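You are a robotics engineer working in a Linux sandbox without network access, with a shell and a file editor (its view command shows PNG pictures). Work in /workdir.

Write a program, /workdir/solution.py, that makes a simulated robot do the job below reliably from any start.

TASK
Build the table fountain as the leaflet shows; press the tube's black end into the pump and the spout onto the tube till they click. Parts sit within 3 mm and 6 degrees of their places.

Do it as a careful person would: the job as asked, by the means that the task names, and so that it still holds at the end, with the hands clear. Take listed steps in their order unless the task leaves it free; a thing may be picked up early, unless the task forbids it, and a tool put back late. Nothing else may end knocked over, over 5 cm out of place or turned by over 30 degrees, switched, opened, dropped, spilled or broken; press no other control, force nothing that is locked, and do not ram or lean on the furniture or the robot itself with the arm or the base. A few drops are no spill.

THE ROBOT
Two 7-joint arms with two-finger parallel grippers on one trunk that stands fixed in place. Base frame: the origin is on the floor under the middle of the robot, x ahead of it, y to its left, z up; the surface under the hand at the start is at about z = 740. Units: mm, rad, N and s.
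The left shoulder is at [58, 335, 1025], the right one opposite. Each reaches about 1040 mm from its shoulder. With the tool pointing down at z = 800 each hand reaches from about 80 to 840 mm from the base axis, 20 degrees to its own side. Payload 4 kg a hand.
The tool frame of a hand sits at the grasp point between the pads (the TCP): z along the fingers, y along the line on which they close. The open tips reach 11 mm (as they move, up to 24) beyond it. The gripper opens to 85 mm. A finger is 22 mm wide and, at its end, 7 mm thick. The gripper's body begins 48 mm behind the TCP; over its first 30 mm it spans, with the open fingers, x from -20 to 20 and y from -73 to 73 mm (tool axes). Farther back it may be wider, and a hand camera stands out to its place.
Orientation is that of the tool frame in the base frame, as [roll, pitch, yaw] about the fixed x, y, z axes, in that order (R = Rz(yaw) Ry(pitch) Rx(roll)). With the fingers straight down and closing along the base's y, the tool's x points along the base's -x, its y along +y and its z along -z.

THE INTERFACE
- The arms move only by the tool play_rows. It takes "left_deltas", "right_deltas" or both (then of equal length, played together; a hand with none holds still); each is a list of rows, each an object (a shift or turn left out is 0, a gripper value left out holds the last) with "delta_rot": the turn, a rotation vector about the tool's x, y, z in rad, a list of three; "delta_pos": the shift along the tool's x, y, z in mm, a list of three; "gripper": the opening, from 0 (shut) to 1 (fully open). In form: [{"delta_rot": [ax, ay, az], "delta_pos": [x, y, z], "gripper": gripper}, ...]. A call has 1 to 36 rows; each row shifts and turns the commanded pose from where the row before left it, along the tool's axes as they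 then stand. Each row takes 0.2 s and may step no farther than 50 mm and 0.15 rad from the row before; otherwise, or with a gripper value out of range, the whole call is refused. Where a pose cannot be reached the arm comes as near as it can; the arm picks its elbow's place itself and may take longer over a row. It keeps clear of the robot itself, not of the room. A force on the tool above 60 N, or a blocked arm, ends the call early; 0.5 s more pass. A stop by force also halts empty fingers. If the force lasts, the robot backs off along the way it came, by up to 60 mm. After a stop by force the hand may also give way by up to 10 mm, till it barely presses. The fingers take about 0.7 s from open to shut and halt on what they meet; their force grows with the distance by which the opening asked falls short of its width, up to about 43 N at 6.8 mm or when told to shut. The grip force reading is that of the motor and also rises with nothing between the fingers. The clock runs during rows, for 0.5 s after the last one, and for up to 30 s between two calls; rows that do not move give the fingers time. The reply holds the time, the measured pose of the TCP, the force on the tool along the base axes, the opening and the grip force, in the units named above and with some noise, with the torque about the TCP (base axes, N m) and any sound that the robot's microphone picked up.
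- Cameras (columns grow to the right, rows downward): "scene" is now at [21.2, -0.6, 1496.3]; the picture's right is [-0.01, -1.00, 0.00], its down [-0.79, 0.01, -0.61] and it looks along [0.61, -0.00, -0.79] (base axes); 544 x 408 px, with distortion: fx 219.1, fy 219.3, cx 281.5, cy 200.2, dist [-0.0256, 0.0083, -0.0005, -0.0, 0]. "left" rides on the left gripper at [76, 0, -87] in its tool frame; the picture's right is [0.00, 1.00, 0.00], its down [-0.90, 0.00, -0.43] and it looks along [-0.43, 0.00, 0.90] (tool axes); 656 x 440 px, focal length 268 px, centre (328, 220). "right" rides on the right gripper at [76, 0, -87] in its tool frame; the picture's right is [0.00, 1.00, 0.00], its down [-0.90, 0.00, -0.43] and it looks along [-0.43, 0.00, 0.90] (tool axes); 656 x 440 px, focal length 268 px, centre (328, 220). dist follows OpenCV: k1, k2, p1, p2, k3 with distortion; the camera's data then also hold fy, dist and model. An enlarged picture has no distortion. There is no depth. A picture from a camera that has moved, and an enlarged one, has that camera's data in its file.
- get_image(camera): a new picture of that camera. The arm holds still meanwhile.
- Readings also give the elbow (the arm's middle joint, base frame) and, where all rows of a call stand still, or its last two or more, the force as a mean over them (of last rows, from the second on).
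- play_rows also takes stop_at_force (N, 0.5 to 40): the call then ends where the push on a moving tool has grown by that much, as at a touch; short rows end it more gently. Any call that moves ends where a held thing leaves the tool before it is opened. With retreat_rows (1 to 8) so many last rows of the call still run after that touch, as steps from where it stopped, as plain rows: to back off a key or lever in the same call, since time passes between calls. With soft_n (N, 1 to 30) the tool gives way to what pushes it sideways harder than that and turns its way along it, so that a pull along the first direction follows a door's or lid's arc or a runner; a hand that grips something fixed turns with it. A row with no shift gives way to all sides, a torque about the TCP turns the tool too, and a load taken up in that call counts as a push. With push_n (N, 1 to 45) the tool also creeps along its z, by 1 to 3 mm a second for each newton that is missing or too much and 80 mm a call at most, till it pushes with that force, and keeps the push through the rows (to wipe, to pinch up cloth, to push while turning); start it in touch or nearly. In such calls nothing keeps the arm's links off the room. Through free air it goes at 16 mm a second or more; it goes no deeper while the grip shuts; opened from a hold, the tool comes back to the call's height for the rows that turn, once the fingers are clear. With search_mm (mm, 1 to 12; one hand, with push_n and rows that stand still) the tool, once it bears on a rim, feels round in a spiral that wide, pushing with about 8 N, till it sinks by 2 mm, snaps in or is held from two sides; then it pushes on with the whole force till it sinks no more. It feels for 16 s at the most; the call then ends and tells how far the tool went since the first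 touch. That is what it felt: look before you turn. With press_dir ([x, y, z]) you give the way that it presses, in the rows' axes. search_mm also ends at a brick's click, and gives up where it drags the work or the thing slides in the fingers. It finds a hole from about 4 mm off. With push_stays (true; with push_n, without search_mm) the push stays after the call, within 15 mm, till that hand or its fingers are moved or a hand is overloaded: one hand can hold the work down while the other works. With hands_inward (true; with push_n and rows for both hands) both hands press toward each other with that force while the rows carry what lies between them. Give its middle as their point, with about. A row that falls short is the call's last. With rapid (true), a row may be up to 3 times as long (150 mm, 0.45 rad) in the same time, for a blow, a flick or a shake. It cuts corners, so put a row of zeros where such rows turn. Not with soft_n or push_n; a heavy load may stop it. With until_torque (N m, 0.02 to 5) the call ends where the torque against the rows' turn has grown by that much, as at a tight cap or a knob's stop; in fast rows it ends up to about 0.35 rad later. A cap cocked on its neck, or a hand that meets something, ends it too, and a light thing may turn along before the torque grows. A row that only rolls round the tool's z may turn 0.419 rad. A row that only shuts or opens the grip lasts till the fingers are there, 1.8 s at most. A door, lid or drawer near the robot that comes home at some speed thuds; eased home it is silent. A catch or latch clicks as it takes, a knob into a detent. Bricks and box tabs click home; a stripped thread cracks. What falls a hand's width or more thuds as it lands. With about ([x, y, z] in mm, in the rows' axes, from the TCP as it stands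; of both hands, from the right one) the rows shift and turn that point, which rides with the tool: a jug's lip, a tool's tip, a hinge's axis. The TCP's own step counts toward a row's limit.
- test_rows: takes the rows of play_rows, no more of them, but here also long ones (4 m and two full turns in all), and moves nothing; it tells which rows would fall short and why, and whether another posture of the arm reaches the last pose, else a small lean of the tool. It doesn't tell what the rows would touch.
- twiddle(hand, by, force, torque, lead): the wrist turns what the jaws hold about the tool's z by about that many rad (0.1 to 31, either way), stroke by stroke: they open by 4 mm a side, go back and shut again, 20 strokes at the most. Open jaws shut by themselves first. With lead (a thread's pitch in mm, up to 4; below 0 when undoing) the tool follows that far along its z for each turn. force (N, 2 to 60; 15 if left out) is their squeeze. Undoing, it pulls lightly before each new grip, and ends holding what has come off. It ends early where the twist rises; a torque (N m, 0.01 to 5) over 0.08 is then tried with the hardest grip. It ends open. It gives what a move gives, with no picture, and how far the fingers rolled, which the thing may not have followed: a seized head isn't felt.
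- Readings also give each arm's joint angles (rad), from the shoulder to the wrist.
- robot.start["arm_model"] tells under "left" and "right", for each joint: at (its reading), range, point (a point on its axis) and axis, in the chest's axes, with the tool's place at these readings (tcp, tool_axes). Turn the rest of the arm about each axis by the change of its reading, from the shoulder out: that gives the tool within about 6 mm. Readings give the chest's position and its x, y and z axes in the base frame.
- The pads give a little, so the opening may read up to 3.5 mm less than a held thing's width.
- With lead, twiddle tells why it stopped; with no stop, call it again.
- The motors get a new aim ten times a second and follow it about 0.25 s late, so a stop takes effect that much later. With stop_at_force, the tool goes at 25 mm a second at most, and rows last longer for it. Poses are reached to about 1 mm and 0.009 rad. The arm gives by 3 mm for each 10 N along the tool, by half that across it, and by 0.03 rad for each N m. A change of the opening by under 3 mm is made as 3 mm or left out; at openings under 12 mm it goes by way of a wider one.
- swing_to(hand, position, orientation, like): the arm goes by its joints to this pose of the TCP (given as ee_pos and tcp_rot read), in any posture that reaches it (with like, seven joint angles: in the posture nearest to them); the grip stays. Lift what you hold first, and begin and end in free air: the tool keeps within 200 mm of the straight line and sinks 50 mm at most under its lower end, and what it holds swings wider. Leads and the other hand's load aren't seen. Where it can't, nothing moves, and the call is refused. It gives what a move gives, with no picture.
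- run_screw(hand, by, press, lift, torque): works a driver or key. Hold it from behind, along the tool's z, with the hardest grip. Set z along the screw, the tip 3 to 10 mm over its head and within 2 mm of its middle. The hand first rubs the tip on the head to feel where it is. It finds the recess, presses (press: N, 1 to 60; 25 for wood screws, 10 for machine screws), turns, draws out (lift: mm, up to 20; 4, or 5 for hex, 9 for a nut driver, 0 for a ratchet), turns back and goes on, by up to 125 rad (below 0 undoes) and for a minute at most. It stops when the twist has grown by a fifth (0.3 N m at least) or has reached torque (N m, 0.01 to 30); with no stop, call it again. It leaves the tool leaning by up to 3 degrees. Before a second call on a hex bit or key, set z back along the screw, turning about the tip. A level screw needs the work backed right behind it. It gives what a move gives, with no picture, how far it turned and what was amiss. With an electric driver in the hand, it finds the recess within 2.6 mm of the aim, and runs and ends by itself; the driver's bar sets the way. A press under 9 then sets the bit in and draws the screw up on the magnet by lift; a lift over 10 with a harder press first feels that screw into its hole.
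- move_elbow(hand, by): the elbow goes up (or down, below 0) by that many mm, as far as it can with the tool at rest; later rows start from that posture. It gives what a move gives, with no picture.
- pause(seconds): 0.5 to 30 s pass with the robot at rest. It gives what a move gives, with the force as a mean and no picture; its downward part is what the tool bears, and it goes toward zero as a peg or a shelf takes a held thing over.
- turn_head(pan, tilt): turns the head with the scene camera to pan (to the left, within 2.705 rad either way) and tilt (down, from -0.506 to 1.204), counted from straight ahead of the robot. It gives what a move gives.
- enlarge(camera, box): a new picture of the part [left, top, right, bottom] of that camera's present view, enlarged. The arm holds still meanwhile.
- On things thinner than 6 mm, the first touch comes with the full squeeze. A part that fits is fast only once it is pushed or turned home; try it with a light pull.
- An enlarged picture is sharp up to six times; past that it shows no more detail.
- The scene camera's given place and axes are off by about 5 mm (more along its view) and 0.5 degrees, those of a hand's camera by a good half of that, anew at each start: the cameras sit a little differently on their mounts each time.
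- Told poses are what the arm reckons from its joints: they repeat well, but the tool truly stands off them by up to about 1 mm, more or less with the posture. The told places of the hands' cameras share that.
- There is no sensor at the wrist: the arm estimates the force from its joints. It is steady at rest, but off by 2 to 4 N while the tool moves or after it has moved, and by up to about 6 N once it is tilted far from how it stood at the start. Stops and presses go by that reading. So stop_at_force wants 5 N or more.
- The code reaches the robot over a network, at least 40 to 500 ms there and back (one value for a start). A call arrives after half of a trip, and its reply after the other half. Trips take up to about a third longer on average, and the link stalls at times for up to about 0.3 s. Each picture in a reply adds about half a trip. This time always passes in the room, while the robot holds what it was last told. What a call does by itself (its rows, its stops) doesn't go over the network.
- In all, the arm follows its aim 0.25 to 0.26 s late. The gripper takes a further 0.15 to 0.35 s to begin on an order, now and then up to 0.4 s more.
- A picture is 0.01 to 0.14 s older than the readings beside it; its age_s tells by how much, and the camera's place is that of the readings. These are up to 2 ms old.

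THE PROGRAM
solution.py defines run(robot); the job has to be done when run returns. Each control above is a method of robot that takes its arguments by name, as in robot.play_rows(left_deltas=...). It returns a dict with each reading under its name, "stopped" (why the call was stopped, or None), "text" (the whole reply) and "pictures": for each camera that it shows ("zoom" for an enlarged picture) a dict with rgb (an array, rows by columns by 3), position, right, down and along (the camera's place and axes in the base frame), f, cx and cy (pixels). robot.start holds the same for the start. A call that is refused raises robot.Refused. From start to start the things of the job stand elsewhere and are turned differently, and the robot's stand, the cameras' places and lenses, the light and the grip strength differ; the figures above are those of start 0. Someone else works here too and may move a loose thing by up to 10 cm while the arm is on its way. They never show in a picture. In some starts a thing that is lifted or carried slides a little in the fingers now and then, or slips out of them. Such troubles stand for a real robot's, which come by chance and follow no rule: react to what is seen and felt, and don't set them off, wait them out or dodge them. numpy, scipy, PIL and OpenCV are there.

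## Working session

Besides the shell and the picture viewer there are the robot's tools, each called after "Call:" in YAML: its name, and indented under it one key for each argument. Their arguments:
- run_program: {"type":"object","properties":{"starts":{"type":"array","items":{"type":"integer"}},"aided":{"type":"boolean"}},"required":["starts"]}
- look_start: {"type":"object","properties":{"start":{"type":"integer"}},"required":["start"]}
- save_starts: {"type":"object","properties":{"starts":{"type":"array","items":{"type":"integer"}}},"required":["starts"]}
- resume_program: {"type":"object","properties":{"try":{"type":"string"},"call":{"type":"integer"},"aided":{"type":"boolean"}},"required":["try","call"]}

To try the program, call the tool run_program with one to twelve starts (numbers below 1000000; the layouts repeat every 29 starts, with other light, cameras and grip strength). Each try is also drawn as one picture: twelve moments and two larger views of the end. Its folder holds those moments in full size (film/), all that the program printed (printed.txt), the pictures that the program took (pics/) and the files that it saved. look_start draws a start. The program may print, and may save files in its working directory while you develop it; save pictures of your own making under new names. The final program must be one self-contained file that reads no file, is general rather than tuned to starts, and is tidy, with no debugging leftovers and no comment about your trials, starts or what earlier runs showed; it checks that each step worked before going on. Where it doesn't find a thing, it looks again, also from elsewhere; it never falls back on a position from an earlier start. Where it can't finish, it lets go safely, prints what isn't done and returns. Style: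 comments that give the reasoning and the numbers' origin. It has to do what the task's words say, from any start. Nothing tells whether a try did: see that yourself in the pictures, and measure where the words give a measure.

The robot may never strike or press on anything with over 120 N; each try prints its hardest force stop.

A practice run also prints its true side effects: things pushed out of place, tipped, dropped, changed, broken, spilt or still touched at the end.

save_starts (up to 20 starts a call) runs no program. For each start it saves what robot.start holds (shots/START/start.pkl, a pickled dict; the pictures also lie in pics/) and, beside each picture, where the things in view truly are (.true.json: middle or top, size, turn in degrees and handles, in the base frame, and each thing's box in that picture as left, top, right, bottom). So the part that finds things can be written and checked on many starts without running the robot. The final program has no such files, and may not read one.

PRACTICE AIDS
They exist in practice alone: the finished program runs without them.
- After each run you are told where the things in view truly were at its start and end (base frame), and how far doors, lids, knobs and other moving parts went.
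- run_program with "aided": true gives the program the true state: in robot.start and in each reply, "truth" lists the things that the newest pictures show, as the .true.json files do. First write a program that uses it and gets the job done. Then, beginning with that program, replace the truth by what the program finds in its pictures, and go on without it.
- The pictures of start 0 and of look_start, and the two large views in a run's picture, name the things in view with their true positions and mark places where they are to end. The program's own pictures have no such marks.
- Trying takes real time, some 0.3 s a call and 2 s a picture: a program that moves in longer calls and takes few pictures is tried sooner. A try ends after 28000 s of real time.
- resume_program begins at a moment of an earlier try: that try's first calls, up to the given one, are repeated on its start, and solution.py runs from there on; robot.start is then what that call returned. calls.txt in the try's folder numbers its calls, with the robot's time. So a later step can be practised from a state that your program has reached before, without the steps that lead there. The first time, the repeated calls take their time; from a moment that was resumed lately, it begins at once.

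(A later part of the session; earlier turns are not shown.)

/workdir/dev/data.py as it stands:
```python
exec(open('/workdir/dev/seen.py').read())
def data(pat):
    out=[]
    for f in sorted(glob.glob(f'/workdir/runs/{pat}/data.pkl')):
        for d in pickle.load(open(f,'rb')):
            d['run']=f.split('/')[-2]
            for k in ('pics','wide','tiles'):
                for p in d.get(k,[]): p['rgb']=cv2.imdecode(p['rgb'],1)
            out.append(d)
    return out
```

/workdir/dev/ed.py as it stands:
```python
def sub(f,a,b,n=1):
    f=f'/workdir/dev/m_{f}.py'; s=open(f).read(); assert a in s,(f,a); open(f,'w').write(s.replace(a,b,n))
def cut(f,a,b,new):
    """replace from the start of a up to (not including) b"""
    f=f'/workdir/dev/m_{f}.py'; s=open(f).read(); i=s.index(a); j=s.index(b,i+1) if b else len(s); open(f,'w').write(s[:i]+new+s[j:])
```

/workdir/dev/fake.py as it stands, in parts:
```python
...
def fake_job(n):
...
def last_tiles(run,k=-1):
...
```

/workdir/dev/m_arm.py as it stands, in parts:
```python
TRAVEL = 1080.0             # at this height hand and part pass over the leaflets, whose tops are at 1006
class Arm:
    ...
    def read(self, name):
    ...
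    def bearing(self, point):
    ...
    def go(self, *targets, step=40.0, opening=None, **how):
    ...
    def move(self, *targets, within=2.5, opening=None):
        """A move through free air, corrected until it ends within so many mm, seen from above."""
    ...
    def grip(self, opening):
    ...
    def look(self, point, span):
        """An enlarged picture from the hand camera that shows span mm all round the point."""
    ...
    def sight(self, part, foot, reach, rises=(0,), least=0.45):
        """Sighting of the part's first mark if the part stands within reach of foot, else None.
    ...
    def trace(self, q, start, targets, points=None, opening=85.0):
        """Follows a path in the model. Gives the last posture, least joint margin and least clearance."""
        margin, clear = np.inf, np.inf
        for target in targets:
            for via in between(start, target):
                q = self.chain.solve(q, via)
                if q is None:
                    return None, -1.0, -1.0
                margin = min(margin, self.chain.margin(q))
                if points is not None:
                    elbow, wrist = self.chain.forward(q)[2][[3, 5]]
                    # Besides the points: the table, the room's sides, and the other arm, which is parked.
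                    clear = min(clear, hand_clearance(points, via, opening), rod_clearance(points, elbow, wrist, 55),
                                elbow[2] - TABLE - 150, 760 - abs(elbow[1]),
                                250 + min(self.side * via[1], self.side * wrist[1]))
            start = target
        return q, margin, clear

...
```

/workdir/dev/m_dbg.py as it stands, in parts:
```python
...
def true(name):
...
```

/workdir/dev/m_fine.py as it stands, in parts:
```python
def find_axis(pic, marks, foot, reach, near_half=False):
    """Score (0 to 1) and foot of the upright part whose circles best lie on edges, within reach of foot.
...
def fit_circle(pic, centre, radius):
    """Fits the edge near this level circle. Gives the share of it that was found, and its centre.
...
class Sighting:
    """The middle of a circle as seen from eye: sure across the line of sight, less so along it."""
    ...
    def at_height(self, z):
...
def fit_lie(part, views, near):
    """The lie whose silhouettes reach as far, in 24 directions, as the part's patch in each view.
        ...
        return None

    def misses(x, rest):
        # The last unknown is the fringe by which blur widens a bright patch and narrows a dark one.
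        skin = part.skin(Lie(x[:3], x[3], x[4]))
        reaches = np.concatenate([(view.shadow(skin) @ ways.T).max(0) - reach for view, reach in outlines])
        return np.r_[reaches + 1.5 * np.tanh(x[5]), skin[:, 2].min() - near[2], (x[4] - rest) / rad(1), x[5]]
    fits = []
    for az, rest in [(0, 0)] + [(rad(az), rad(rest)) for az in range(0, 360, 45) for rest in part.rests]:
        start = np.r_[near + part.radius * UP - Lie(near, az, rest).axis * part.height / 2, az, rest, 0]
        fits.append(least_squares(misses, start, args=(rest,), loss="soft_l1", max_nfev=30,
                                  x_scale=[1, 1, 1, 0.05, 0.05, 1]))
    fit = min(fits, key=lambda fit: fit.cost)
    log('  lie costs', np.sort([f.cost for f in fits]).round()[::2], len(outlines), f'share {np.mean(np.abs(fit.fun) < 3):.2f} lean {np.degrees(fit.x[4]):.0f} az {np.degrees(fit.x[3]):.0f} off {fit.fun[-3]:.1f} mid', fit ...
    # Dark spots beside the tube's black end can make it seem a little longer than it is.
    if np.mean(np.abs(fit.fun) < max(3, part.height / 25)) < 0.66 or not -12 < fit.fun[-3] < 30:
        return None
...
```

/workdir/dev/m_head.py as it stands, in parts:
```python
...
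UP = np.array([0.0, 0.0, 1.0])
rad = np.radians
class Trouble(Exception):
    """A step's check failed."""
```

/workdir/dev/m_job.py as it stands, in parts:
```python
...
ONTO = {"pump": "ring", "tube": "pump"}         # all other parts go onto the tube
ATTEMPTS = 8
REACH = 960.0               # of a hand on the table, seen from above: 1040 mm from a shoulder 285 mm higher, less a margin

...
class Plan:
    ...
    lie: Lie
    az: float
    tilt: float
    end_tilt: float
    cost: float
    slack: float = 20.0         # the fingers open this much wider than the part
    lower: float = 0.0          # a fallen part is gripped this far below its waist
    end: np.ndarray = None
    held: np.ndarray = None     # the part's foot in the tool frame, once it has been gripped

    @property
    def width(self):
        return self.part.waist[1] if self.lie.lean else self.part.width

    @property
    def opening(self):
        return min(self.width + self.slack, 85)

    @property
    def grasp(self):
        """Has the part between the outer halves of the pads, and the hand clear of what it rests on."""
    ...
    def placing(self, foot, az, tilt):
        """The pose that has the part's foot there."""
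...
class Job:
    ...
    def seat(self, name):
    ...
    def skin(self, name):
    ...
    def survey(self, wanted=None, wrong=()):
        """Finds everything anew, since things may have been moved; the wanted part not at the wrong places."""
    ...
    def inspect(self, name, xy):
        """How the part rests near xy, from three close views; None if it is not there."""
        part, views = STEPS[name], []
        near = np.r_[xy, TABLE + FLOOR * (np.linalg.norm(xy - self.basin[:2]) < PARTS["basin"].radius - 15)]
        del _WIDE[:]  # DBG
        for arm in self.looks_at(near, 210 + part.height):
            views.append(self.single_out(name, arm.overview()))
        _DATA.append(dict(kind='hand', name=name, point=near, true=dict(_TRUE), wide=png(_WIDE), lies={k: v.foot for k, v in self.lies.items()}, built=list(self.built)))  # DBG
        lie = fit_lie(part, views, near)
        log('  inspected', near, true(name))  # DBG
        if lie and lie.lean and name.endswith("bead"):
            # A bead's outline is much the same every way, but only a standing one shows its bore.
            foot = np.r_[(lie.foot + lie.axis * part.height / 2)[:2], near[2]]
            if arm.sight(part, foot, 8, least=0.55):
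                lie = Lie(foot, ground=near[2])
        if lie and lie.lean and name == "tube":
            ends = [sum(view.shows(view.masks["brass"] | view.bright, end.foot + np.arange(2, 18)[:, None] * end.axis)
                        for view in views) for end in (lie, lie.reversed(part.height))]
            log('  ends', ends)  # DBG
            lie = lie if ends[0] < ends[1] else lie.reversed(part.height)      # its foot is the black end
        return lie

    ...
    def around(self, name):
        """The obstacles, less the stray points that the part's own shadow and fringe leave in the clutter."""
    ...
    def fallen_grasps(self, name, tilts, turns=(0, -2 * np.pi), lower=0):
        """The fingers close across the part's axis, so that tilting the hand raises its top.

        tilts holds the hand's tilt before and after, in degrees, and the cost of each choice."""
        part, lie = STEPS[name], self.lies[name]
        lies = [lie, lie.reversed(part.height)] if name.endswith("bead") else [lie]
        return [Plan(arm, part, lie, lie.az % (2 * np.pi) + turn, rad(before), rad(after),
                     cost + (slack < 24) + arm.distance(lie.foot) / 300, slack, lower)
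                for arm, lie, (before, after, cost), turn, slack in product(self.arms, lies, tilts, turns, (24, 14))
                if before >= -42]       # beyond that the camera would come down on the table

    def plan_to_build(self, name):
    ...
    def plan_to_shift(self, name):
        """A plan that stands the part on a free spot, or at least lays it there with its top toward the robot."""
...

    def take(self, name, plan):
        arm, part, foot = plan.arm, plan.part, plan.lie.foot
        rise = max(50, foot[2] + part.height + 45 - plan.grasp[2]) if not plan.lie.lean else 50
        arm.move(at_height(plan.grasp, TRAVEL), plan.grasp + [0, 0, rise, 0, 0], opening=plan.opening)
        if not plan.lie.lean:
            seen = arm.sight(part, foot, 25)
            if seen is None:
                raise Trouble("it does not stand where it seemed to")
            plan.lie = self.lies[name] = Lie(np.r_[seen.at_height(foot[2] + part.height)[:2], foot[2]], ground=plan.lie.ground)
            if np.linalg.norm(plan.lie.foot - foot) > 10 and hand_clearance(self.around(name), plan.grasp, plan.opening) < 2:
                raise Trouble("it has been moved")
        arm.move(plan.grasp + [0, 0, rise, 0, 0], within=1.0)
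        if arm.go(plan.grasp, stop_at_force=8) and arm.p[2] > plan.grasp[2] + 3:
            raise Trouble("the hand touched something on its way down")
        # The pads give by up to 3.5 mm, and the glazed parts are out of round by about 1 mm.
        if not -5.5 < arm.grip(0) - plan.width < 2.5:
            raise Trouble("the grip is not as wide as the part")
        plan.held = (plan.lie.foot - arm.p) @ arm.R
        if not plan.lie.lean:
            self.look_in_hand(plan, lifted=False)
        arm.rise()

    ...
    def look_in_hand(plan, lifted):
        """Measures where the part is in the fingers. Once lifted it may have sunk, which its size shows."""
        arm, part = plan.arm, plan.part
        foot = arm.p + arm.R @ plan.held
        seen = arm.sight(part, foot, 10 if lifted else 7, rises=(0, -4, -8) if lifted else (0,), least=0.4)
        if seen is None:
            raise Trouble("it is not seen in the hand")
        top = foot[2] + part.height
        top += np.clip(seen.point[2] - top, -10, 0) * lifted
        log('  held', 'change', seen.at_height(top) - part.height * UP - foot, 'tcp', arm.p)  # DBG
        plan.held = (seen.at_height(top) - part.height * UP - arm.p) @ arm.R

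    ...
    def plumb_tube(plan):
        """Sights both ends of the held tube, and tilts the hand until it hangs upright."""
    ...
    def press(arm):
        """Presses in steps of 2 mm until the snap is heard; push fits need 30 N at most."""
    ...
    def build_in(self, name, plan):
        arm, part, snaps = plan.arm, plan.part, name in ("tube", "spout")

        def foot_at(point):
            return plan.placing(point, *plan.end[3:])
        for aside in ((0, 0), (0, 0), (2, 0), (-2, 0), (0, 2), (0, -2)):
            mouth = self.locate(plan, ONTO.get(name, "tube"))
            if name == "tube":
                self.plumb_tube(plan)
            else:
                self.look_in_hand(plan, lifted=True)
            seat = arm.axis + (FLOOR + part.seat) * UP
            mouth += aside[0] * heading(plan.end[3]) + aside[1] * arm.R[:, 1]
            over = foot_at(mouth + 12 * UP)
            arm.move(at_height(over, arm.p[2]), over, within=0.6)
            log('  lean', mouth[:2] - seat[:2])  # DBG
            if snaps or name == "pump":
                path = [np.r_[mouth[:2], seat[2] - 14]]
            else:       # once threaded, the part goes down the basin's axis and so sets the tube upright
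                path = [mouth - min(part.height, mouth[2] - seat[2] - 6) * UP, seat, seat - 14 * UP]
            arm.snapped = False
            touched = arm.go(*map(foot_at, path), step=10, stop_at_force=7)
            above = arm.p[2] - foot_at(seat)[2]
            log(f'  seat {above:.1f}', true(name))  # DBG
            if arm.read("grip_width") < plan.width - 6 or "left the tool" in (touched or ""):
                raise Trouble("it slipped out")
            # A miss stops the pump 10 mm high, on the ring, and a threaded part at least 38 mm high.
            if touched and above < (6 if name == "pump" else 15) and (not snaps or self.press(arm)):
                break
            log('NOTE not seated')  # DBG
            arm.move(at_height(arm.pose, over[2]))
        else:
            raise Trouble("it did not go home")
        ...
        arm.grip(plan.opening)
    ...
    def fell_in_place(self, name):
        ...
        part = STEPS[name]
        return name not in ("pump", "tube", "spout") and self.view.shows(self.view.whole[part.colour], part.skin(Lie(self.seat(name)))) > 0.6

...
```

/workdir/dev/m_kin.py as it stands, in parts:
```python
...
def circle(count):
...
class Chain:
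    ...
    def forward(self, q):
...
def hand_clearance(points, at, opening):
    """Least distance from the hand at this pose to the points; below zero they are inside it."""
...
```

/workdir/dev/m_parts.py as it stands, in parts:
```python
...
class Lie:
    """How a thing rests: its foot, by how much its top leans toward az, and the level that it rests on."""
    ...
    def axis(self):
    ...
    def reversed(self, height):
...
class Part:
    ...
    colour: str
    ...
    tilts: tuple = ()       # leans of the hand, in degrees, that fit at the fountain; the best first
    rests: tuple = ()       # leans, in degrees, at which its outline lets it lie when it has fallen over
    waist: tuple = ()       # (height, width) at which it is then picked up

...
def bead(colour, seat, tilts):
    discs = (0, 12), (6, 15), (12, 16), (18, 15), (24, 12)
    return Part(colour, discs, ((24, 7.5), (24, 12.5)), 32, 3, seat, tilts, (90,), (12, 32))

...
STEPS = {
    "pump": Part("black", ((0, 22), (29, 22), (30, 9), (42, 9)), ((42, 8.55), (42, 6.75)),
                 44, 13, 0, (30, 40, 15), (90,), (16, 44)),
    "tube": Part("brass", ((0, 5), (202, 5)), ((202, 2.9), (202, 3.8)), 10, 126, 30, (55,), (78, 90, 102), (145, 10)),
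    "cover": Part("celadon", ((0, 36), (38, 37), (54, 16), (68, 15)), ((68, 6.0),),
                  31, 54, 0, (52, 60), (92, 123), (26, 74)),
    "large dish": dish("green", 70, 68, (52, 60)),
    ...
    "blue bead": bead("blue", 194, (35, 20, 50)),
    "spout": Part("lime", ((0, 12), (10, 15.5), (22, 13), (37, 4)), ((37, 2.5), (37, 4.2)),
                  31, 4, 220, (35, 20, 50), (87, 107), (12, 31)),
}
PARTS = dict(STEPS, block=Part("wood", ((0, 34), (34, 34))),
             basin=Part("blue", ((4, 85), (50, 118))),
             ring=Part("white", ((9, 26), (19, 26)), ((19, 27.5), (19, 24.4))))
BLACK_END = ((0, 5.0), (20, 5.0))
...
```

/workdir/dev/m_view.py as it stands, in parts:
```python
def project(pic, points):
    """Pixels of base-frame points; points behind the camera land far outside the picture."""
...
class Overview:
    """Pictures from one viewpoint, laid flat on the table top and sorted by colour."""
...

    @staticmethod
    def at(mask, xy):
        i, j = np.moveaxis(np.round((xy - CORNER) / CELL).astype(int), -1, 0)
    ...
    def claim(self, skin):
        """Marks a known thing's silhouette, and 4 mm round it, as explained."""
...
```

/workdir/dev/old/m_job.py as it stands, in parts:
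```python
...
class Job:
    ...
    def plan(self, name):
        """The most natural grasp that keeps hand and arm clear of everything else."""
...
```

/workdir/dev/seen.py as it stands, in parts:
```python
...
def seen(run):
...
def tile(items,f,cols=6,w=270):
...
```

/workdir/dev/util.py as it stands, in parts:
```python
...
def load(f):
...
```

View /tmp/a.png

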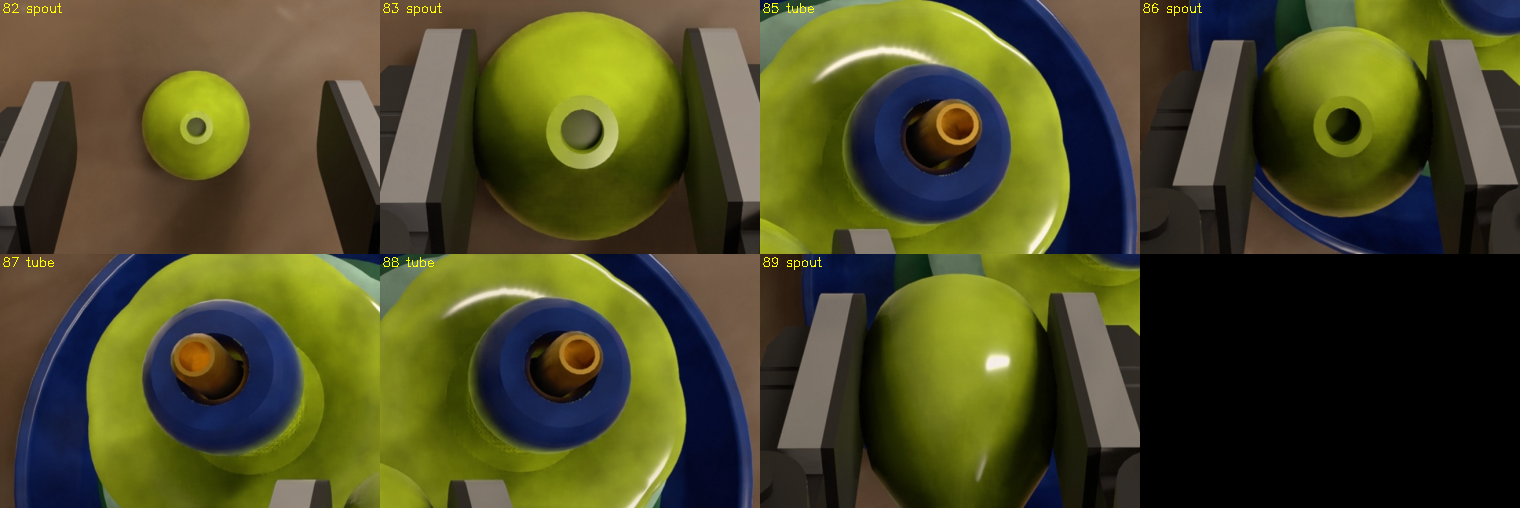

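```bash
cd /workdir; cat > /tmp/v.py <<'EOF'
exec(open('/workdir/dev/seen.py').read())
import collections
res=collections.defaultdict(list)
for f in sorted(glob.glob('/workdir/runs/01[0-7]_*/seen.pkl')):
    run=f.split('/')[-2]
    for s in pickle.load(open(f,'rb')):
        T=s['true']
        if s['name'] not in STEPS or s['name']=='tube' or s['reach']>10 or not T or T['tilt']>3: continue
        part=STEPS[s['name']]
        if np.linalg.norm(s['found'][:2]-T['centre'][:2])>3: continue
        lifted=T['foot_top_z'][0]>780
        if s['name']=='pump' and not lifted and T['foot_top_z'][0]>742: continue
        s['pic']['rgb']=cv2.imdecode(s['pic']['rgb'],1)
        z0=T['centre'][2]-part.height/2; e=s['pic']['position']
        out=[]
        for h,r in part.marks+(((10,15.5),(11,15.3)) if s['name']=='spout' else ()):
            c=Sighting(e,s['found']).at_height(z0+part.height); c[2]=z0+h
            share,cc=fit_circle(s['pic'],c,r); out+= [cc[2]-c[2],share]
        res[s['name'],lifted].append(out)
for k,v in sorted(res.items()):
    v=np.array(v); print(k,len(v),' | '.join(f"{np.median(v[:,i]):.1f} sd {v[:,i].std():.1f} [{v[:,i].min():.1f},{v[:,i].max():.1f}] sh {v[:,i+1].min():.2f}" for i in range(0,v.shape[1],2)))
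EOF
python3 /tmp/v.py
```

```text
('blue bead', False) 34 0.7 sd 0.7 [-1.0,2.5] sh 0.74 | 0.0 sd 0.5 [-1.1,1.9] sh 0.90
('blue bead', True) 18 0.8 sd 0.9 [-1.8,1.9] sh 0.89 | -0.2 sd 0.6 [-1.6,1.1] sh 0.92
('brown bead', False) 39 0.8 sd 0.6 [-0.7,2.2] sh 0.88 | -0.0 sd 0.5 [-1.2,1.9] sh 0.92
('brown bead', True) 23 0.8 sd 0.6 [-0.2,2.0] sh 0.74 | 0.1 sd 0.5 [-0.9,1.2] sh 0.93
('cover', False) 50 0.7 sd 0.7 [-1.7,2.3] sh 0.94
('cover', True) 31 0.8 sd 0.7 [-1.1,2.3] sh 0.89
('large dish', False) 38 1.2 sd 0.8 [-2.7,2.2] sh 1.00
('large dish', True) 31 1.6 sd 0.9 [-2.2,2.5] sh 0.92
('middle dish', False) 35 0.9 sd 0.9 [-3.3,1.9] sh 0.94
('middle dish', True) 28 1.0 sd 0.7 [-2.2,2.0] sh 0.97
('pump', False) 67 -0.2 sd 0.4 [-1.0,1.9] sh 0.79 | -0.3 sd 0.5 [-1.7,1.8] sh 0.62
('pump', True) 42 0.1 sd 0.5 [-0.9,2.3] sh 0.76 | -0.5 sd 0.7 [-2.6,1.8] sh 0.68
('small dish', False) 33 0.4 sd 2.0 [-9.8,1.8] sh 0.69
('small dish', True) 27 0.9 sd 0.7 [-1.5,2.0] sh 0.72
('spout', False) 40 -2.4 sd 3.1 [-8.5,2.5] sh 0.74 | -0.1 sd 0.5 [-1.6,1.8] sh 0.88 | 6.8 sd 2.6 [0.2,8.7] sh 0.29 | 7.3 sd 2.3 [1.5,9.3] sh 0.28
('spout', True) 25 -5.9 sd 2.4 [-9.8,0.5] sh 0.67 | 0.2 sd 0.6 [-0.7,2.5] sh 0.94 | 7.4 sd 2.3 [1.0,9.9] sh 0.36 | 8.1 sd 2.3 [1.7,10.5] sh 0.36
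('white bead', False) 44 0.7 sd 1.5 [-8.9,2.1] sh 0.60 | 0.1 sd 0.4 [-0.8,1.7] sh 0.86
('white bead', True) 26 0.5 sd 0.6 [-0.4,2.1] sh 0.74 | -0.0 sd 0.6 [-1.2,1.4] sh 0.86
```

```bash
cd /workdir; cat > /tmp/b2.py <<'EOF'
exec(open('/workdir/dev/fake.py').read())
job=fake_job(0)
for h,p in ((0,[431.8,167.1,766.4,27,52]),(0,[434.1,199.1,767.8,21,45]),(1,[257.4,55,767.8,22,45])):
    arm=job.arms[h]; g=np.r_[p[:3],rad(p[3:])]
    q,m,c=arm.trace(arm.rest,arm.parked,[at_height(g,TRAVEL),g]); print(q.round(1),round(m,2),arm.chain.forward(q)[2][[3,5]].round())
EOF
python3 /tmp/b2.py; grep -h -B3 -A1 "robot's body" runs/017_start1[03]/log.txt | grep " go \|plan\|swung" | sed 's/  */ /g; s/err.* q/q/' | cut -c1-150
cat > /tmp/v.py <<'EOF'
exec(open('/workdir/dev/seen.py').read())
import collections
res=collections.defaultdict(list)
for f in sorted(glob.glob('/workdir/runs/01[0-7]_*/seen.pkl')):
    for s in pickle.load(open(f,'rb')):
        T=s['true']
        if s['name']!='tube' or not T or T['tilt']>3 or s['reach']!=10: continue
        part=STEPS[s['name']]
        s['pic']['rgb']=cv2.imdecode(s['pic']['rgb'],1)
        z0=T['centre'][2]-part.height/2; e=s['pic']['position']
        out=[]
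        for h,r in part.marks:
            c=Sighting(e,s['found']).at_height(z0+part.height)
            share,cc=fit_circle(s['pic'],c,r); out+= [cc[2]-c[2],share]
        res[s['name']].append(out+[s['foot'][2]-z0,1])
for k,v in sorted(res.items()):
    v=np.array(v); print(k,len(v),' | '.join(f"{np.median(v[:,i]):.1f} sd {v[:,i].std():.1f} [{v[:,i].min():.1f},{v[:,i].max():.1f}] sh {v[:,i+1].min():.2f}" for i in range(0,v.shape[1],2)))
EOF
python3 /tmp/v.py; python3 dev/press.py '01[2-7]_*' tube | cut -c1-190
```

```text
[-1.5 -1.2 -2.2  2.3 -0.3 -0.  -1.4] 0.25 [[   5.  -66. 1157.]
 [ 215.   56.  957.]]
[-1.7 -1.1 -2.3  2.4 -0.1 -0.4 -1.3] 0.1 [[  96.  -40. 1221.]
 [ 230.  121.  987.]]
[-1.2 -0.9 -2.6  2.3 -0.8 -0.4 -0.4] 0.2 [[ -68.  -17. 1276.]
 [  55.  -27.  987.]]
 l go [434.2 165. 816.4] [27. 52.] q [ 1.4 0.8 0.4 2.3 1.5 0.6 -3.1]
 l go [431.8 167.1 816.4] [27. 52.] q [ 1.5 0.9 0.6 2.3 1.5 0.4 -3.1]
 l go [431.8 167.1 766.4] [27. 52.] q [ 1.7 1. 0.9 2.3 1.4 0.2 -3. ]
 l go [432.8 166.7 816.4] [27. 52.] q [ 1.5 0.9 0.6 2.3 1.5 0.5 -3.1]
 l go [432.1 167.4 816.4] [27. 52.] q [ 1.5 0.9 0.6 2.3 1.5 0.5 -3.1]
 l go [432.1 167.4 766.4] [27. 52.] q [ 1.7 1.1 0.9 2.3 1.4 0.1 -3. ]
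 l go [ 432.5 167.3 1080. ] [27. 52.] q [ 1.7 1.1 0.9 2.3 1.4 0.1 -3. ]
 l go [440.8 196.5 817.8] [21. 45.] q [-1.5 -1.7 -1.3 2.4 -1.8 1.1 0.4]
 l go [434.1 199.1 817.8] [21. 45.] q [-1.5 -1.7 -1.3 2.4 -1.8 1.1 0.4]
 l go [434.1 199.1 767.8] [21. 45.] q [-1.5 -2. -1.3 2.4 -1.8 1.3 0.3]
tube 25 -0.0 sd 0.9 [-2.5,1.2] sh 0.85 | 0.4 sd 2.2 [-8.0,1.5] sh 0.50 | -0.1 sd 0.8 [-2.2,0.7] sh 1.00
012_start1 ['9.7', '31.3'] 55 dz 90.09 seat 1.5 0.0/4 -0.1/7 -0.2/9 -0.3/12 -0.2/13 -0.3/15 SNAP -1.5/16 -1.3/1
012_start11 ['9.5', '38.3'] 55 dz 89.75 seat 1.5 0.0/5 -0.1/7 -0.2/9 -0.2/11 -0.2/12 -0.3/14 -0.3/17 SNAP -1.3/17 -1.1/3
012_start12 ['9.8', '25.8'] 55 dz 90.48 seat 1.6 0.0/3 -0.1/6 -0.5/8 -0.3/10 -0.3/12 -0.4/13 -0.8/15 SNAP -1.7/17 -1.6/2
012_start13 ['9.7', '38.8'] 55 dz 90.09 seat 1.1 0.0/3 -0.1/5 -0.1/8 -0.2/10 -0.3/12 -0.4/15 SNAP -1.2/14 -1.1/1
012_start14 ['9.9', '35.9'] 55 dz 90.82 seat 1.2 0.0/2 -0.1/4 0.0/7 -0.1/9 -0.3/11 -0.3/12 -0.3/13 SNAP -1.3/15 -1.0/0
012_start15 ['9.7', '44.5'] 55 dz 89.33 seat 1.7 0.0/2 -0.1/5 -0.2/8 -0.2/9 -0.3/12 SNAP -1.3/13 -1.2/1
012_start16 ['9.6', '35.5'] 55 dz 89.29 seat 1.6 0.0/3 0.0/4 -0.1/6 -0.3/8 -0.6/11 -0.7/12 SNAP -1.4/12 -1.1/-1
012_start6 ['9.6', '27.9'] 55 dz 89.76 seat 1.3 0.0/2 -0.1/4 -0.1/6 -0.1/8 -0.3/10 -0.3/12 -0.5/13 SNAP -1.3/15 -1.3/-1
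012_start7 ['9.7', '38.8'] 55 dz 90.18 seat 1.4 0.0/0 -0.1/3 -0.2/5 -0.2/8 -0.4/11 -0.5/12 SNAP -1.1/13 -1.2/-0
012_start8 ['9.6', '31.0'] 55 dz 89.97 seat 1.3 0.0/5 -0.1/8 -0.1/11 -0.2/13 -0.3/15 -0.3/15 SNAP -1.4/17 -1.1/2
012_start9 ['9.7', '23.4'] 55 dz 90.04 seat 1.6 0.0/5 -0.1/8 -0.1/10 -0.2/12 -0.3/14 -0.4/16 SNAP -1.5/16 -1.0/2
014_start0 ['9.6', '43.1'] -29 dz 90.78 seat -0.8 0.0/3 -0.1/5 -0.2/7 -0.3/10 -0.5/12 SNAP -1.7/14 -0.8/2
014_start2 ['10.0', '27.5'] -28 dz 90.78 seat 1.2 0.0/4 -0.1/6 -0.2/9 -0.3/11 -0.3/14 -0.7/16 SNAP -1.8/17 -1.2/5
015_start12 ['10.1', '25.6'] -30 dz 90.78 seat -0.3 0.0/5 -0.1/6 -0.2/8 -0.5/9 -0.8/11 -0.9/12 -0.9/15 SNAP -2.7/15 -2.2/2
015_start17 ['9.6', '27.2'] -30 dz 90.78 seat 1.2 0.0/5 -0.4/7 -0.6/10 -0.7/11 -0.9/13 -1.0/14 -1.1/16 SNAP -2.3/18 -1.9/3
015_start3 ['9.7', '39.7'] -30 dz 90.78 seat -0.3 0.0/4 -0.2/6 -0.2/8 -0.5/9 -0.5/10 -1.0/12 -1.1/14 SNAP -2.0/14 -1.2/2
015_start5 ['9.5', '30.9'] -20 dz 90.78 seat -0.4 0.0/3 0.0/5 -0.2/7 -0.5/9 -0.7/11 -0.9/12 SNAP -2.0/12 -1.7/0
017_start1 ['9.7', '31.5'] 55 dz 0. seat 0.5 0.0/4 -0.1/8 -0.2/11 -0.2/14 -0.3/16 SNAP -1.2/18 -1.2/3
017_start10 ['9.6', '27.0'] 55 dz 0. seat 2.2 0.0/4 -0.2/7 -0.2/10 -0.3/13 -0.4/15 SNAP -1.6/17 -1.4/3
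017_start13 ['9.7', '39.0'] 55 dz 0. seat 1.4 0.0/2 -0.1/4 -0.2/7 -0.1/11 -0.2/12 -0.2/14 SNAP -1.1/15 -1.1/1
017_start18 ['9.7', '29.9'] 55 dz 0. seat 1.4 0.0/8 -0.1/10 -0.2/13 -0.1/15 -0.1/16 -0.2/18 -0.4/20 SNAP -1.3/20 -1.1/7
017_start8 ['9.6', '30.8'] 55 dz 0. seat 1.3 0.0/5 0.0/8 -0.1/10 0.0/12 -0.1/14 SNAP -1.3/16 -1.2/3
017_start9 ['9.7', '24.2'] 55 dz 0. seat 1.5 0.0/5 -0.1/8 -0.3/10 -0.6/13 -0.4/14 -0.6/16 SNAP -1.5/17 -1.5/2
```

```bash
cd /workdir; cat > /tmp/e.py <<'EOF'
exec(open('/workdir/dev/ed.py').read())
sub('parts','((24, 7.5), (24, 12.5)), 32, 3, seat, tilts, (90,), (12, 32))','((24, 12.5), (24, 7.5)), 32, 3, seat, tilts, (58, 90), (12, 32))')
sub('parts','((37, 2.5), (37, 4.2))','((37, 4.2), (37, 2.5))')
sub('arm','''                    # Besides the points: the table, the room's sides, and the other arm, which is parked.
''','''                    # Besides the points: the table, the room's sides, the trunk and the other, parked arm.
''')
sub('arm','760 - abs(elbow[1]),\n','760 - abs(elbow[1]), np.linalg.norm(elbow[:2]) - 170,\n')
sub('job','''    held: np.ndarray = None     # the part's foot in the tool frame, once it has been gripped
''','''    held: np.ndarray = None     # the part's foot in the tool frame, once it has been gripped
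    axis: np.ndarray = None     # and the direction of its axis
''')
cut('job','    def take(self, name, plan):','    @staticmethod\n    def put_down','''    def pin_down(self, name, plan, reach):
        """Corrects a standing part's place by a close look."""
        foot = plan.lie.foot
        seen = plan.arm.sight(plan.part, foot, reach)
        if seen is None:
            raise Trouble("it does not stand where it seemed to")
        top = seen.at_height(foot[2] + plan.part.height)
        plan.lie = self.lies[name] = Lie(np.r_[top[:2], foot[2]], ground=plan.lie.ground)
        if np.linalg.norm(plan.lie.foot - foot) > 10 and hand_clearance(self.around(name), plan.grasp, plan.opening) < 2:
            raise Trouble("it has been moved")

    def take(self, name, plan):
        arm, standing = plan.arm, not plan.lie.lean
        rise = np.r_[0, 0, max(50, standing * (plan.lie.foot[2] + plan.part.height + 45 - plan.grasp[2])), 0, 0]
        arm.move(at_height(plan.grasp, TRAVEL), plan.grasp + rise, opening=plan.opening)
        if standing:
            self.pin_down(name, plan, 25)
        arm.move(plan.grasp + rise, within=1.0)
        if standing and not arm.sight(plan.part, plan.lie.foot, 3):
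            raise Trouble("it has been moved")
        arm.go(plan.grasp, stop_at_force=8)
        if arm.p[2] > plan.grasp[2] + 3:
            raise Trouble("the hand was stopped on its way down")
        # The pads give by up to 3.5 mm, and the glazed parts are out of round by about 1 mm.
        if not -5.5 < arm.grip(0) - plan.width < 2.5:
            raise Trouble("the grip is not as wide as the part")
        plan.held, plan.axis = (plan.lie.foot - arm.p) @ arm.R, plan.lie.axis @ arm.R
        if standing:
            self.look_in_hand(plan, 7)
        arm.rise()

    @staticmethod
    def look_in_hand(plan, reach=10):
        """Measures where the part's top is in the fingers. If it has sunk, its size shows that to about 1 mm."""
        arm, part = plan.arm, plan.part
        top = arm.p + arm.R @ (plan.held + part.height * plan.axis)
        seen = arm.sight(part, top - part.height * UP, reach, rises=(0, -4, -8), least=0.4)
        if seen is None:
            raise Trouble("it is not seen in the hand")
        log('  held', 'change', seen.point - top, 'tcp', arm.p)  # DBG
        top = seen.at_height(top[2] + np.clip(seen.point[2] - top[2], -12, 6))
        plan.held = (top - arm.p) @ arm.R - part.height * plan.axis

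''')
cut('job','    @staticmethod\n    def plumb_tube','    @staticmethod\n    def press','''    def plumb_tube(self, plan):
        """Sights both ends of the held tube, and tilts the hand until it hangs upright."""
        arm, length = plan.arm, plan.part.height
        for _ in range(4):
            self.look_in_hand(plan)
            top, foot = plan.held + length * plan.axis, arm.p + arm.R @ plan.held
            score, foot = find_axis(arm.look(foot, 25), BLACK_END, foot, 16, near_half=True)
            if score < 0.3:
                raise Trouble("its black end is not seen")
            plan.held = (foot - arm.p) @ arm.R
            plan.axis = (top - plan.held) / length
            tilt = np.arctan2(plan.axis[0], -plan.axis[2])
            log(f'  plumb {score:.2f}', foot, plan.held, f'lean {np.degrees(tilt - plan.end[4]):.2f} side {length * plan.axis[1]:.1f}', true('tube'))  # DBG
            if abs(tilt - plan.end[4]) < rad(0.8):
                return
            plan.end[4] = tilt
            arm.move(plan.placing(foot, *plan.end[3:]))
        raise Trouble("it does not hang upright")

''')
sub('job','self.look_in_hand(plan, lifted=True)','self.look_in_hand(plan)')
sub('job','''            # A miss stops the pump 10 mm high, on the ring, and a threaded part at least 38 mm high.
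            if touched and above < (6 if name == "pump" else 15) and (not snaps or self.press(arm)):''','''            # A miss stops the pump 10 mm high, tube and spout 12 mm, and the other parts at least 38 mm.
            if touched and above < (15 if threaded else 6) and (not snaps or self.press(arm)):''')
sub('job','''            if snaps or name == "pump":
                path = [np.r_[mouth[:2], seat[2] - 14]]
            else:       # once threaded, the part goes down the basin's axis and so sets the tube upright
                path = [mouth - min(part.height, mouth[2] - seat[2] - 6) * UP, seat, seat - 14 * UP]
''','''            if threaded:        # once on the tube, the part goes down the basin's axis and so sets it upright
                path = [mouth - min(part.height, mouth[2] - seat[2] - 6) * UP, seat, seat - 14 * UP]
            else:
                path = [np.r_[mouth[:2], seat[2] - 14]]
''')
sub('job','''        arm, part, snaps = plan.arm, plan.part, name in ("tube", "spout")
''','''        arm, part = plan.arm, plan.part
        snaps, threaded = name in ("tube", "spout"), name in THREADED
''')
sub('job','return name not in ("pump", "tube", "spout") and self.view','return name in THREADED and self.view')
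sub('job','ATTEMPTS = 8\n','THREADED = list(STEPS)[2:-1]                     # these slide down the tube freely\nATTEMPTS = 8\n')
EOF
python3 /tmp/e.py; python3 dev/build.py mode=drop
cat > /tmp/t4.py <<'EOF'
exec(open('/workdir/dev/data.py').read())
log=lambda *a: print('   ',*a[2:],end=' ')
D=[d for d in data('01[457]_*') if d['kind']=='hand' and 'bead' in d['name']]
got=set(); items=[]
for d in D:
    name=d['name']; part=PARTS[name]; T=d['true'][name]
    key=(d['run'],name,tuple(np.round(d['point']/15)))
    if key in got or np.linalg.norm(d['point'][:2]-T['centre'][:2])>30 or len(d['wide'])<3: continue
    got.add(key)
    views=[Overview([dict(p,rgb=p['rgb'][:270])]) for p in d['wide']]
    for v in views:
        for o,f in d['lies'].items():
            if o!=name and (o in (*d['built'],'ring') or PARTS[o].colour==part.colour): v.claim(PARTS[o].skin(Lie(f)))
    lie=fit_lie(part,views,d['point']); print(name,T['tilt'])
    if T['tilt']>20 and T['tilt']<160:
        pic=d['wide'][1]; c=np.array(T['centre']); uv=project(pic,c); im=cv2.warpAffine(pic['rgb'],np.array([[4,0,120-4*uv[0]],[0,4,120-4*uv[1]]]),(240,240),flags=cv2.INTER_CUBIC)
        if lie:
            for e in (lie.foot,lie.foot+24*lie.axis): cv2.circle(im,tuple(((project(pic,e)-uv)*4+120).astype(int)),4,(255,0,255),-1)
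        items.append((f"{T['tilt']} fit {np.degrees(lie.lean) if lie else -1:.0f}",im))
tile(items,'/tmp/a.png',cols=7,w=200)
EOF
python3 /tmp/t4.py 2>&1 | sed 's/mid \[.*\]//' | sort -k13 | tr '\n' ';' | sed 's/  */ /g; s/3 share//g'
```

```text
1360 lines
 2 share 1.00 lean 0 az 7 off -0.1 brown bead 0;  0.69 lean 58 az 318 off 1.1 white bead 0;  0.85 lean 60 az 227 off -2.7 white bead 180;  0.87 lean 0 az -6 off -1.8 brown bead 0;  0.87 lean 59 az 242 off -6.1 brown bead 0;  0.96 lean 0 az -2 off 0.0 brown bead 0;  0.96 lean 58 az 272 off -2.0 blue bead 180;  0.96 lean 90 az 27 off -1.0 brown bead 90;  0.97 lean 0 az 8 off -0.6 brown bead 0;  0.97 lean 57 az -21 off 0.1 white bead 0;  0.97 lean 58 az 183 off -1.2 white bead 0;  0.97 lean 89 az 280 off 1.6 white bead 90;  0.99 lean 58 az 183 off -0.2 white bead 180;  0.99 lean 58 az 316 off 0.1 white bead 0;  0.99 lean 90 az 188 off 3.0 white bead 90;  0.99 lean 91 az 98 off 2.3 white bead 90;  1.00 lean -0 az -7 off -0.1 brown bead 180;  1.00 lean -0 az -7 off 0.2 brown bead 180;  1.00 lean -0 az -7 off 1.4 blue bead 180;  1.00 lean -0 az 6 off 1.2 blue bead 0;  1.00 lean -0 az 6 off 2.1 blue bead 180;  1.00 lean 0 az -5 off 2.2 blue bead 180;  1.00 lean 0 az -8 off 2.7 blue bead 180;  1.00 lean 0 az 11 off 0.2 brown bead 0;  1.00 lean 0 az 6 off 1.5 blue bead 0;  1.00 lean 0 az 7 off 0.4 brown bead 180;  1.00 lean 58 az 100 off -1.1 brown bead 122;  1.00 lean 58 az 124 off 1.4 white bead 122;  1.00 lean 58 az 143 off -0.9 blue bead 180;  1.00 lean 58 az 148 off -1.4 white bead 0;  1.00 lean 58 az 166 off -0.8 white bead 0;  1.00 lean 58 az 172 off -0.6 white bead 0;  1.00 lean 58 az 173 off -0.1 white bead 180;  1.00 lean 58 az 232 off -0.1 blue bead 122;  1.00 lean 58 az 329 off -1.8 white bead 0;  1.00 lean 90 az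 117 off -0.4 brown bead 90;  1.00 lean 90 az 202 off -2.7 brown bead 90;  1.00 lean 90 az 77 off -0.8 brown bead 90;  1.00 lean 90 az 91 off 0.4 white bead 90;
```

View /tmp/a.png

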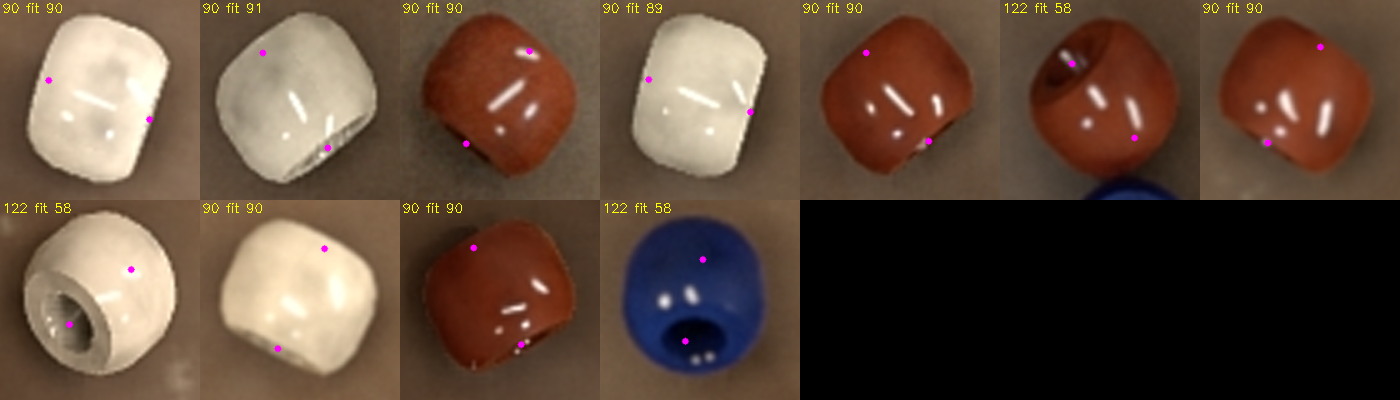

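```bash
cd /workdir; cat > /tmp/e.py <<'EOF'
exec(open('/workdir/dev/ed.py').read())
sub('parts','''    rests: tuple = ()       # leans, in degrees, at which its outline lets it lie when it has fallen over
    waist: tuple = ()       # (height, width) at which it is then picked up''','''    rests: tuple = (0,)     # leans, in degrees, at which its outline lets it rest
    waist: tuple = ()       # (height, width) at which it is picked up when it has fallen over''')
sub('parts','(90,), (16, 44)','(0, 90), (16, 44)')
sub('parts','(78, 90, 102), (145, 10)','(0, 78, 90, 102), (145, 10)')
sub('parts','(92, 123), (26','(0, 92, 123), (26')
sub('parts','(87, 107), (12','(0, 87, 107), (12')
sub('parts','''    discs = (0, 12), (6, 15)''','''    """Its outline does not tell whether it stands, so only its fallen leans are listed."""
    discs = (0, 12), (6, 15)''')
sub('fine','''    for az, rest in [(0, 0)] + [(rad(az), rad(rest)) for az in range(0, 360, 45) for rest in part.rests]:''',
'''    for az, rest in [(rad(az), rad(rest)) for az in range(0, 360, 45) for rest in part.rests if rest or not az]:''')
sub('job','''        if lie and lie.lean and name.endswith("bead"):
            # A bead's outline is much the same every way, but only a standing one shows its bore.''','''        if lie and name.endswith("bead"):
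            # Only a standing bead shows its bore as a level circle: it scores over 0.6, a fallen one under 0.45.''')
sub('job','''        lies = [lie, lie.reversed(part.height)] if name.endswith("bead") else [lie]
''','''        either_way = name.endswith("bead") and lie.lean > rad(80)
        lies = [lie, lie.reversed(part.height)] if either_way else [lie]
''')
EOF
python3 /tmp/e.py; python3 dev/build.py mode=drop; cat dev/truths.py; cat > /tmp/pl.py <<'EOF'
exec(open('/workdir/dev/fake.py').read())
out=[]
log=lambda *a: out.append(' '.join(map(str,a))) if 'plan' in a[0] else None
rng=np.random.default_rng(0)
for n in map(int,sys.argv[1:]):
    runs=sorted(glob.glob(f'/workdir/runs/01*_start{n}'))
    if not runs: print(n,'no run'); continue
    job=fake_job(n); tiles=last_tiles(runs[-1].split('/')[-1],1)
    job.scene_view=lambda: Overview(tiles)
    job.survey(); line=[]
    for name in STEPS:
        if name not in job.lies: line.append(f'{name}: MISSING'); job.built.append(name); job.lies[name]=Lie(job.seat(name)); continue
        t=time.time(); p=job.plan_to_build(name)
        if p is None: line.append(f'{name}: NONE shift={job.plan_to_shift(name) is not None}')
        else:
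            c=float(out[-1].split()[-1]); turn=np.degrees(p.end[3]-p.arm.bearing(job.basin))
            if c>4 or abs(turn)>1 or time.time()-t>3: line.append(f'{name}: cost {c} turn {turn:.0f} t {time.time()-t:.0f}')
        job.built.append(name); job.lies[name]=Lie(job.seat(name))
    print(n,line,flush=True)
EOF
python3 /tmp/pl.py 0 1 2 3 4 5 6 7 8 9 > /tmp/o1 & python3 /tmp/pl.py 10 11 12 13 14 15 16 17 18 19 >/tmp/o2; wait; cat /tmp/o1 /tmp/o2
```

```text
1362 lines
import json,glob,os
KEY={'pump':'cordless fountain pump','tube':'brass riser tube','block':'tube block','cover':'pump cover','large dish':'large fountain dish','middle dish':'middle fountain dish','small dish':'small fountain dish','white bead':'white glazed bead','brown bead':'brown glazed bead','blue bead':'blue glazed bead','spout':'bud spout','basin':'fountain basin'}
def start_truth(s):
    s%=29; T={}
    for f in glob.glob(f'/workdir/shots/{s}/pics/*.true.json'):
        for t in json.load(open(f))['things']: T[t['name']]=t
    out={k:T[v]['centre'] for k,v in KEY.items() if v in T}
    if 'tube' in out: out.setdefault('block',out['tube'])
    if s==1: out['white bead']=[755,501,752]
    return out
0 ['brown bead: cost 9.4 turn 0 t 3']
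1 []
2 []
3 ['tube: cost 2.3 turn -25 t 1', 'white bead: cost 5.7 turn 0 t 1']
4 []
5 ['brown bead: cost 6.0 turn 0 t 3']
6 []
7 ['small dish: cost 3.0 turn 0 t 3', 'blue bead: cost 3.8 turn 0 t 3']
8 ['white bead: cost 11.0 turn 0 t 2']
9 ['tube: cost 2.2 turn -25 t 1']
10 ['tube: cost 2.0 turn -25 t 0']
11 ['tube: cost 2.2 turn -25 t 1']
12 []
13 ['tube: cost 2.2 turn -25 t 1', 'white bead: cost 2.2 turn -25 t 2']
14 []
15 ['tube: cost 2.2 turn -25 t 1', 'small dish: cost 3.2 turn 0 t 3']
16 ['tube: cost 2.2 turn -25 t 1']
17 ['tube: cost 2.1 turn -25 t 1']
18 ['tube: cost 2.2 turn -25 t 1', 'small dish: cost 2.7 turn 0 t 3']
19 no run
```

```bash
cd /workdir; python3 dev/build.py mode=tubedrop salt=1
```

```text
1362 lines
```

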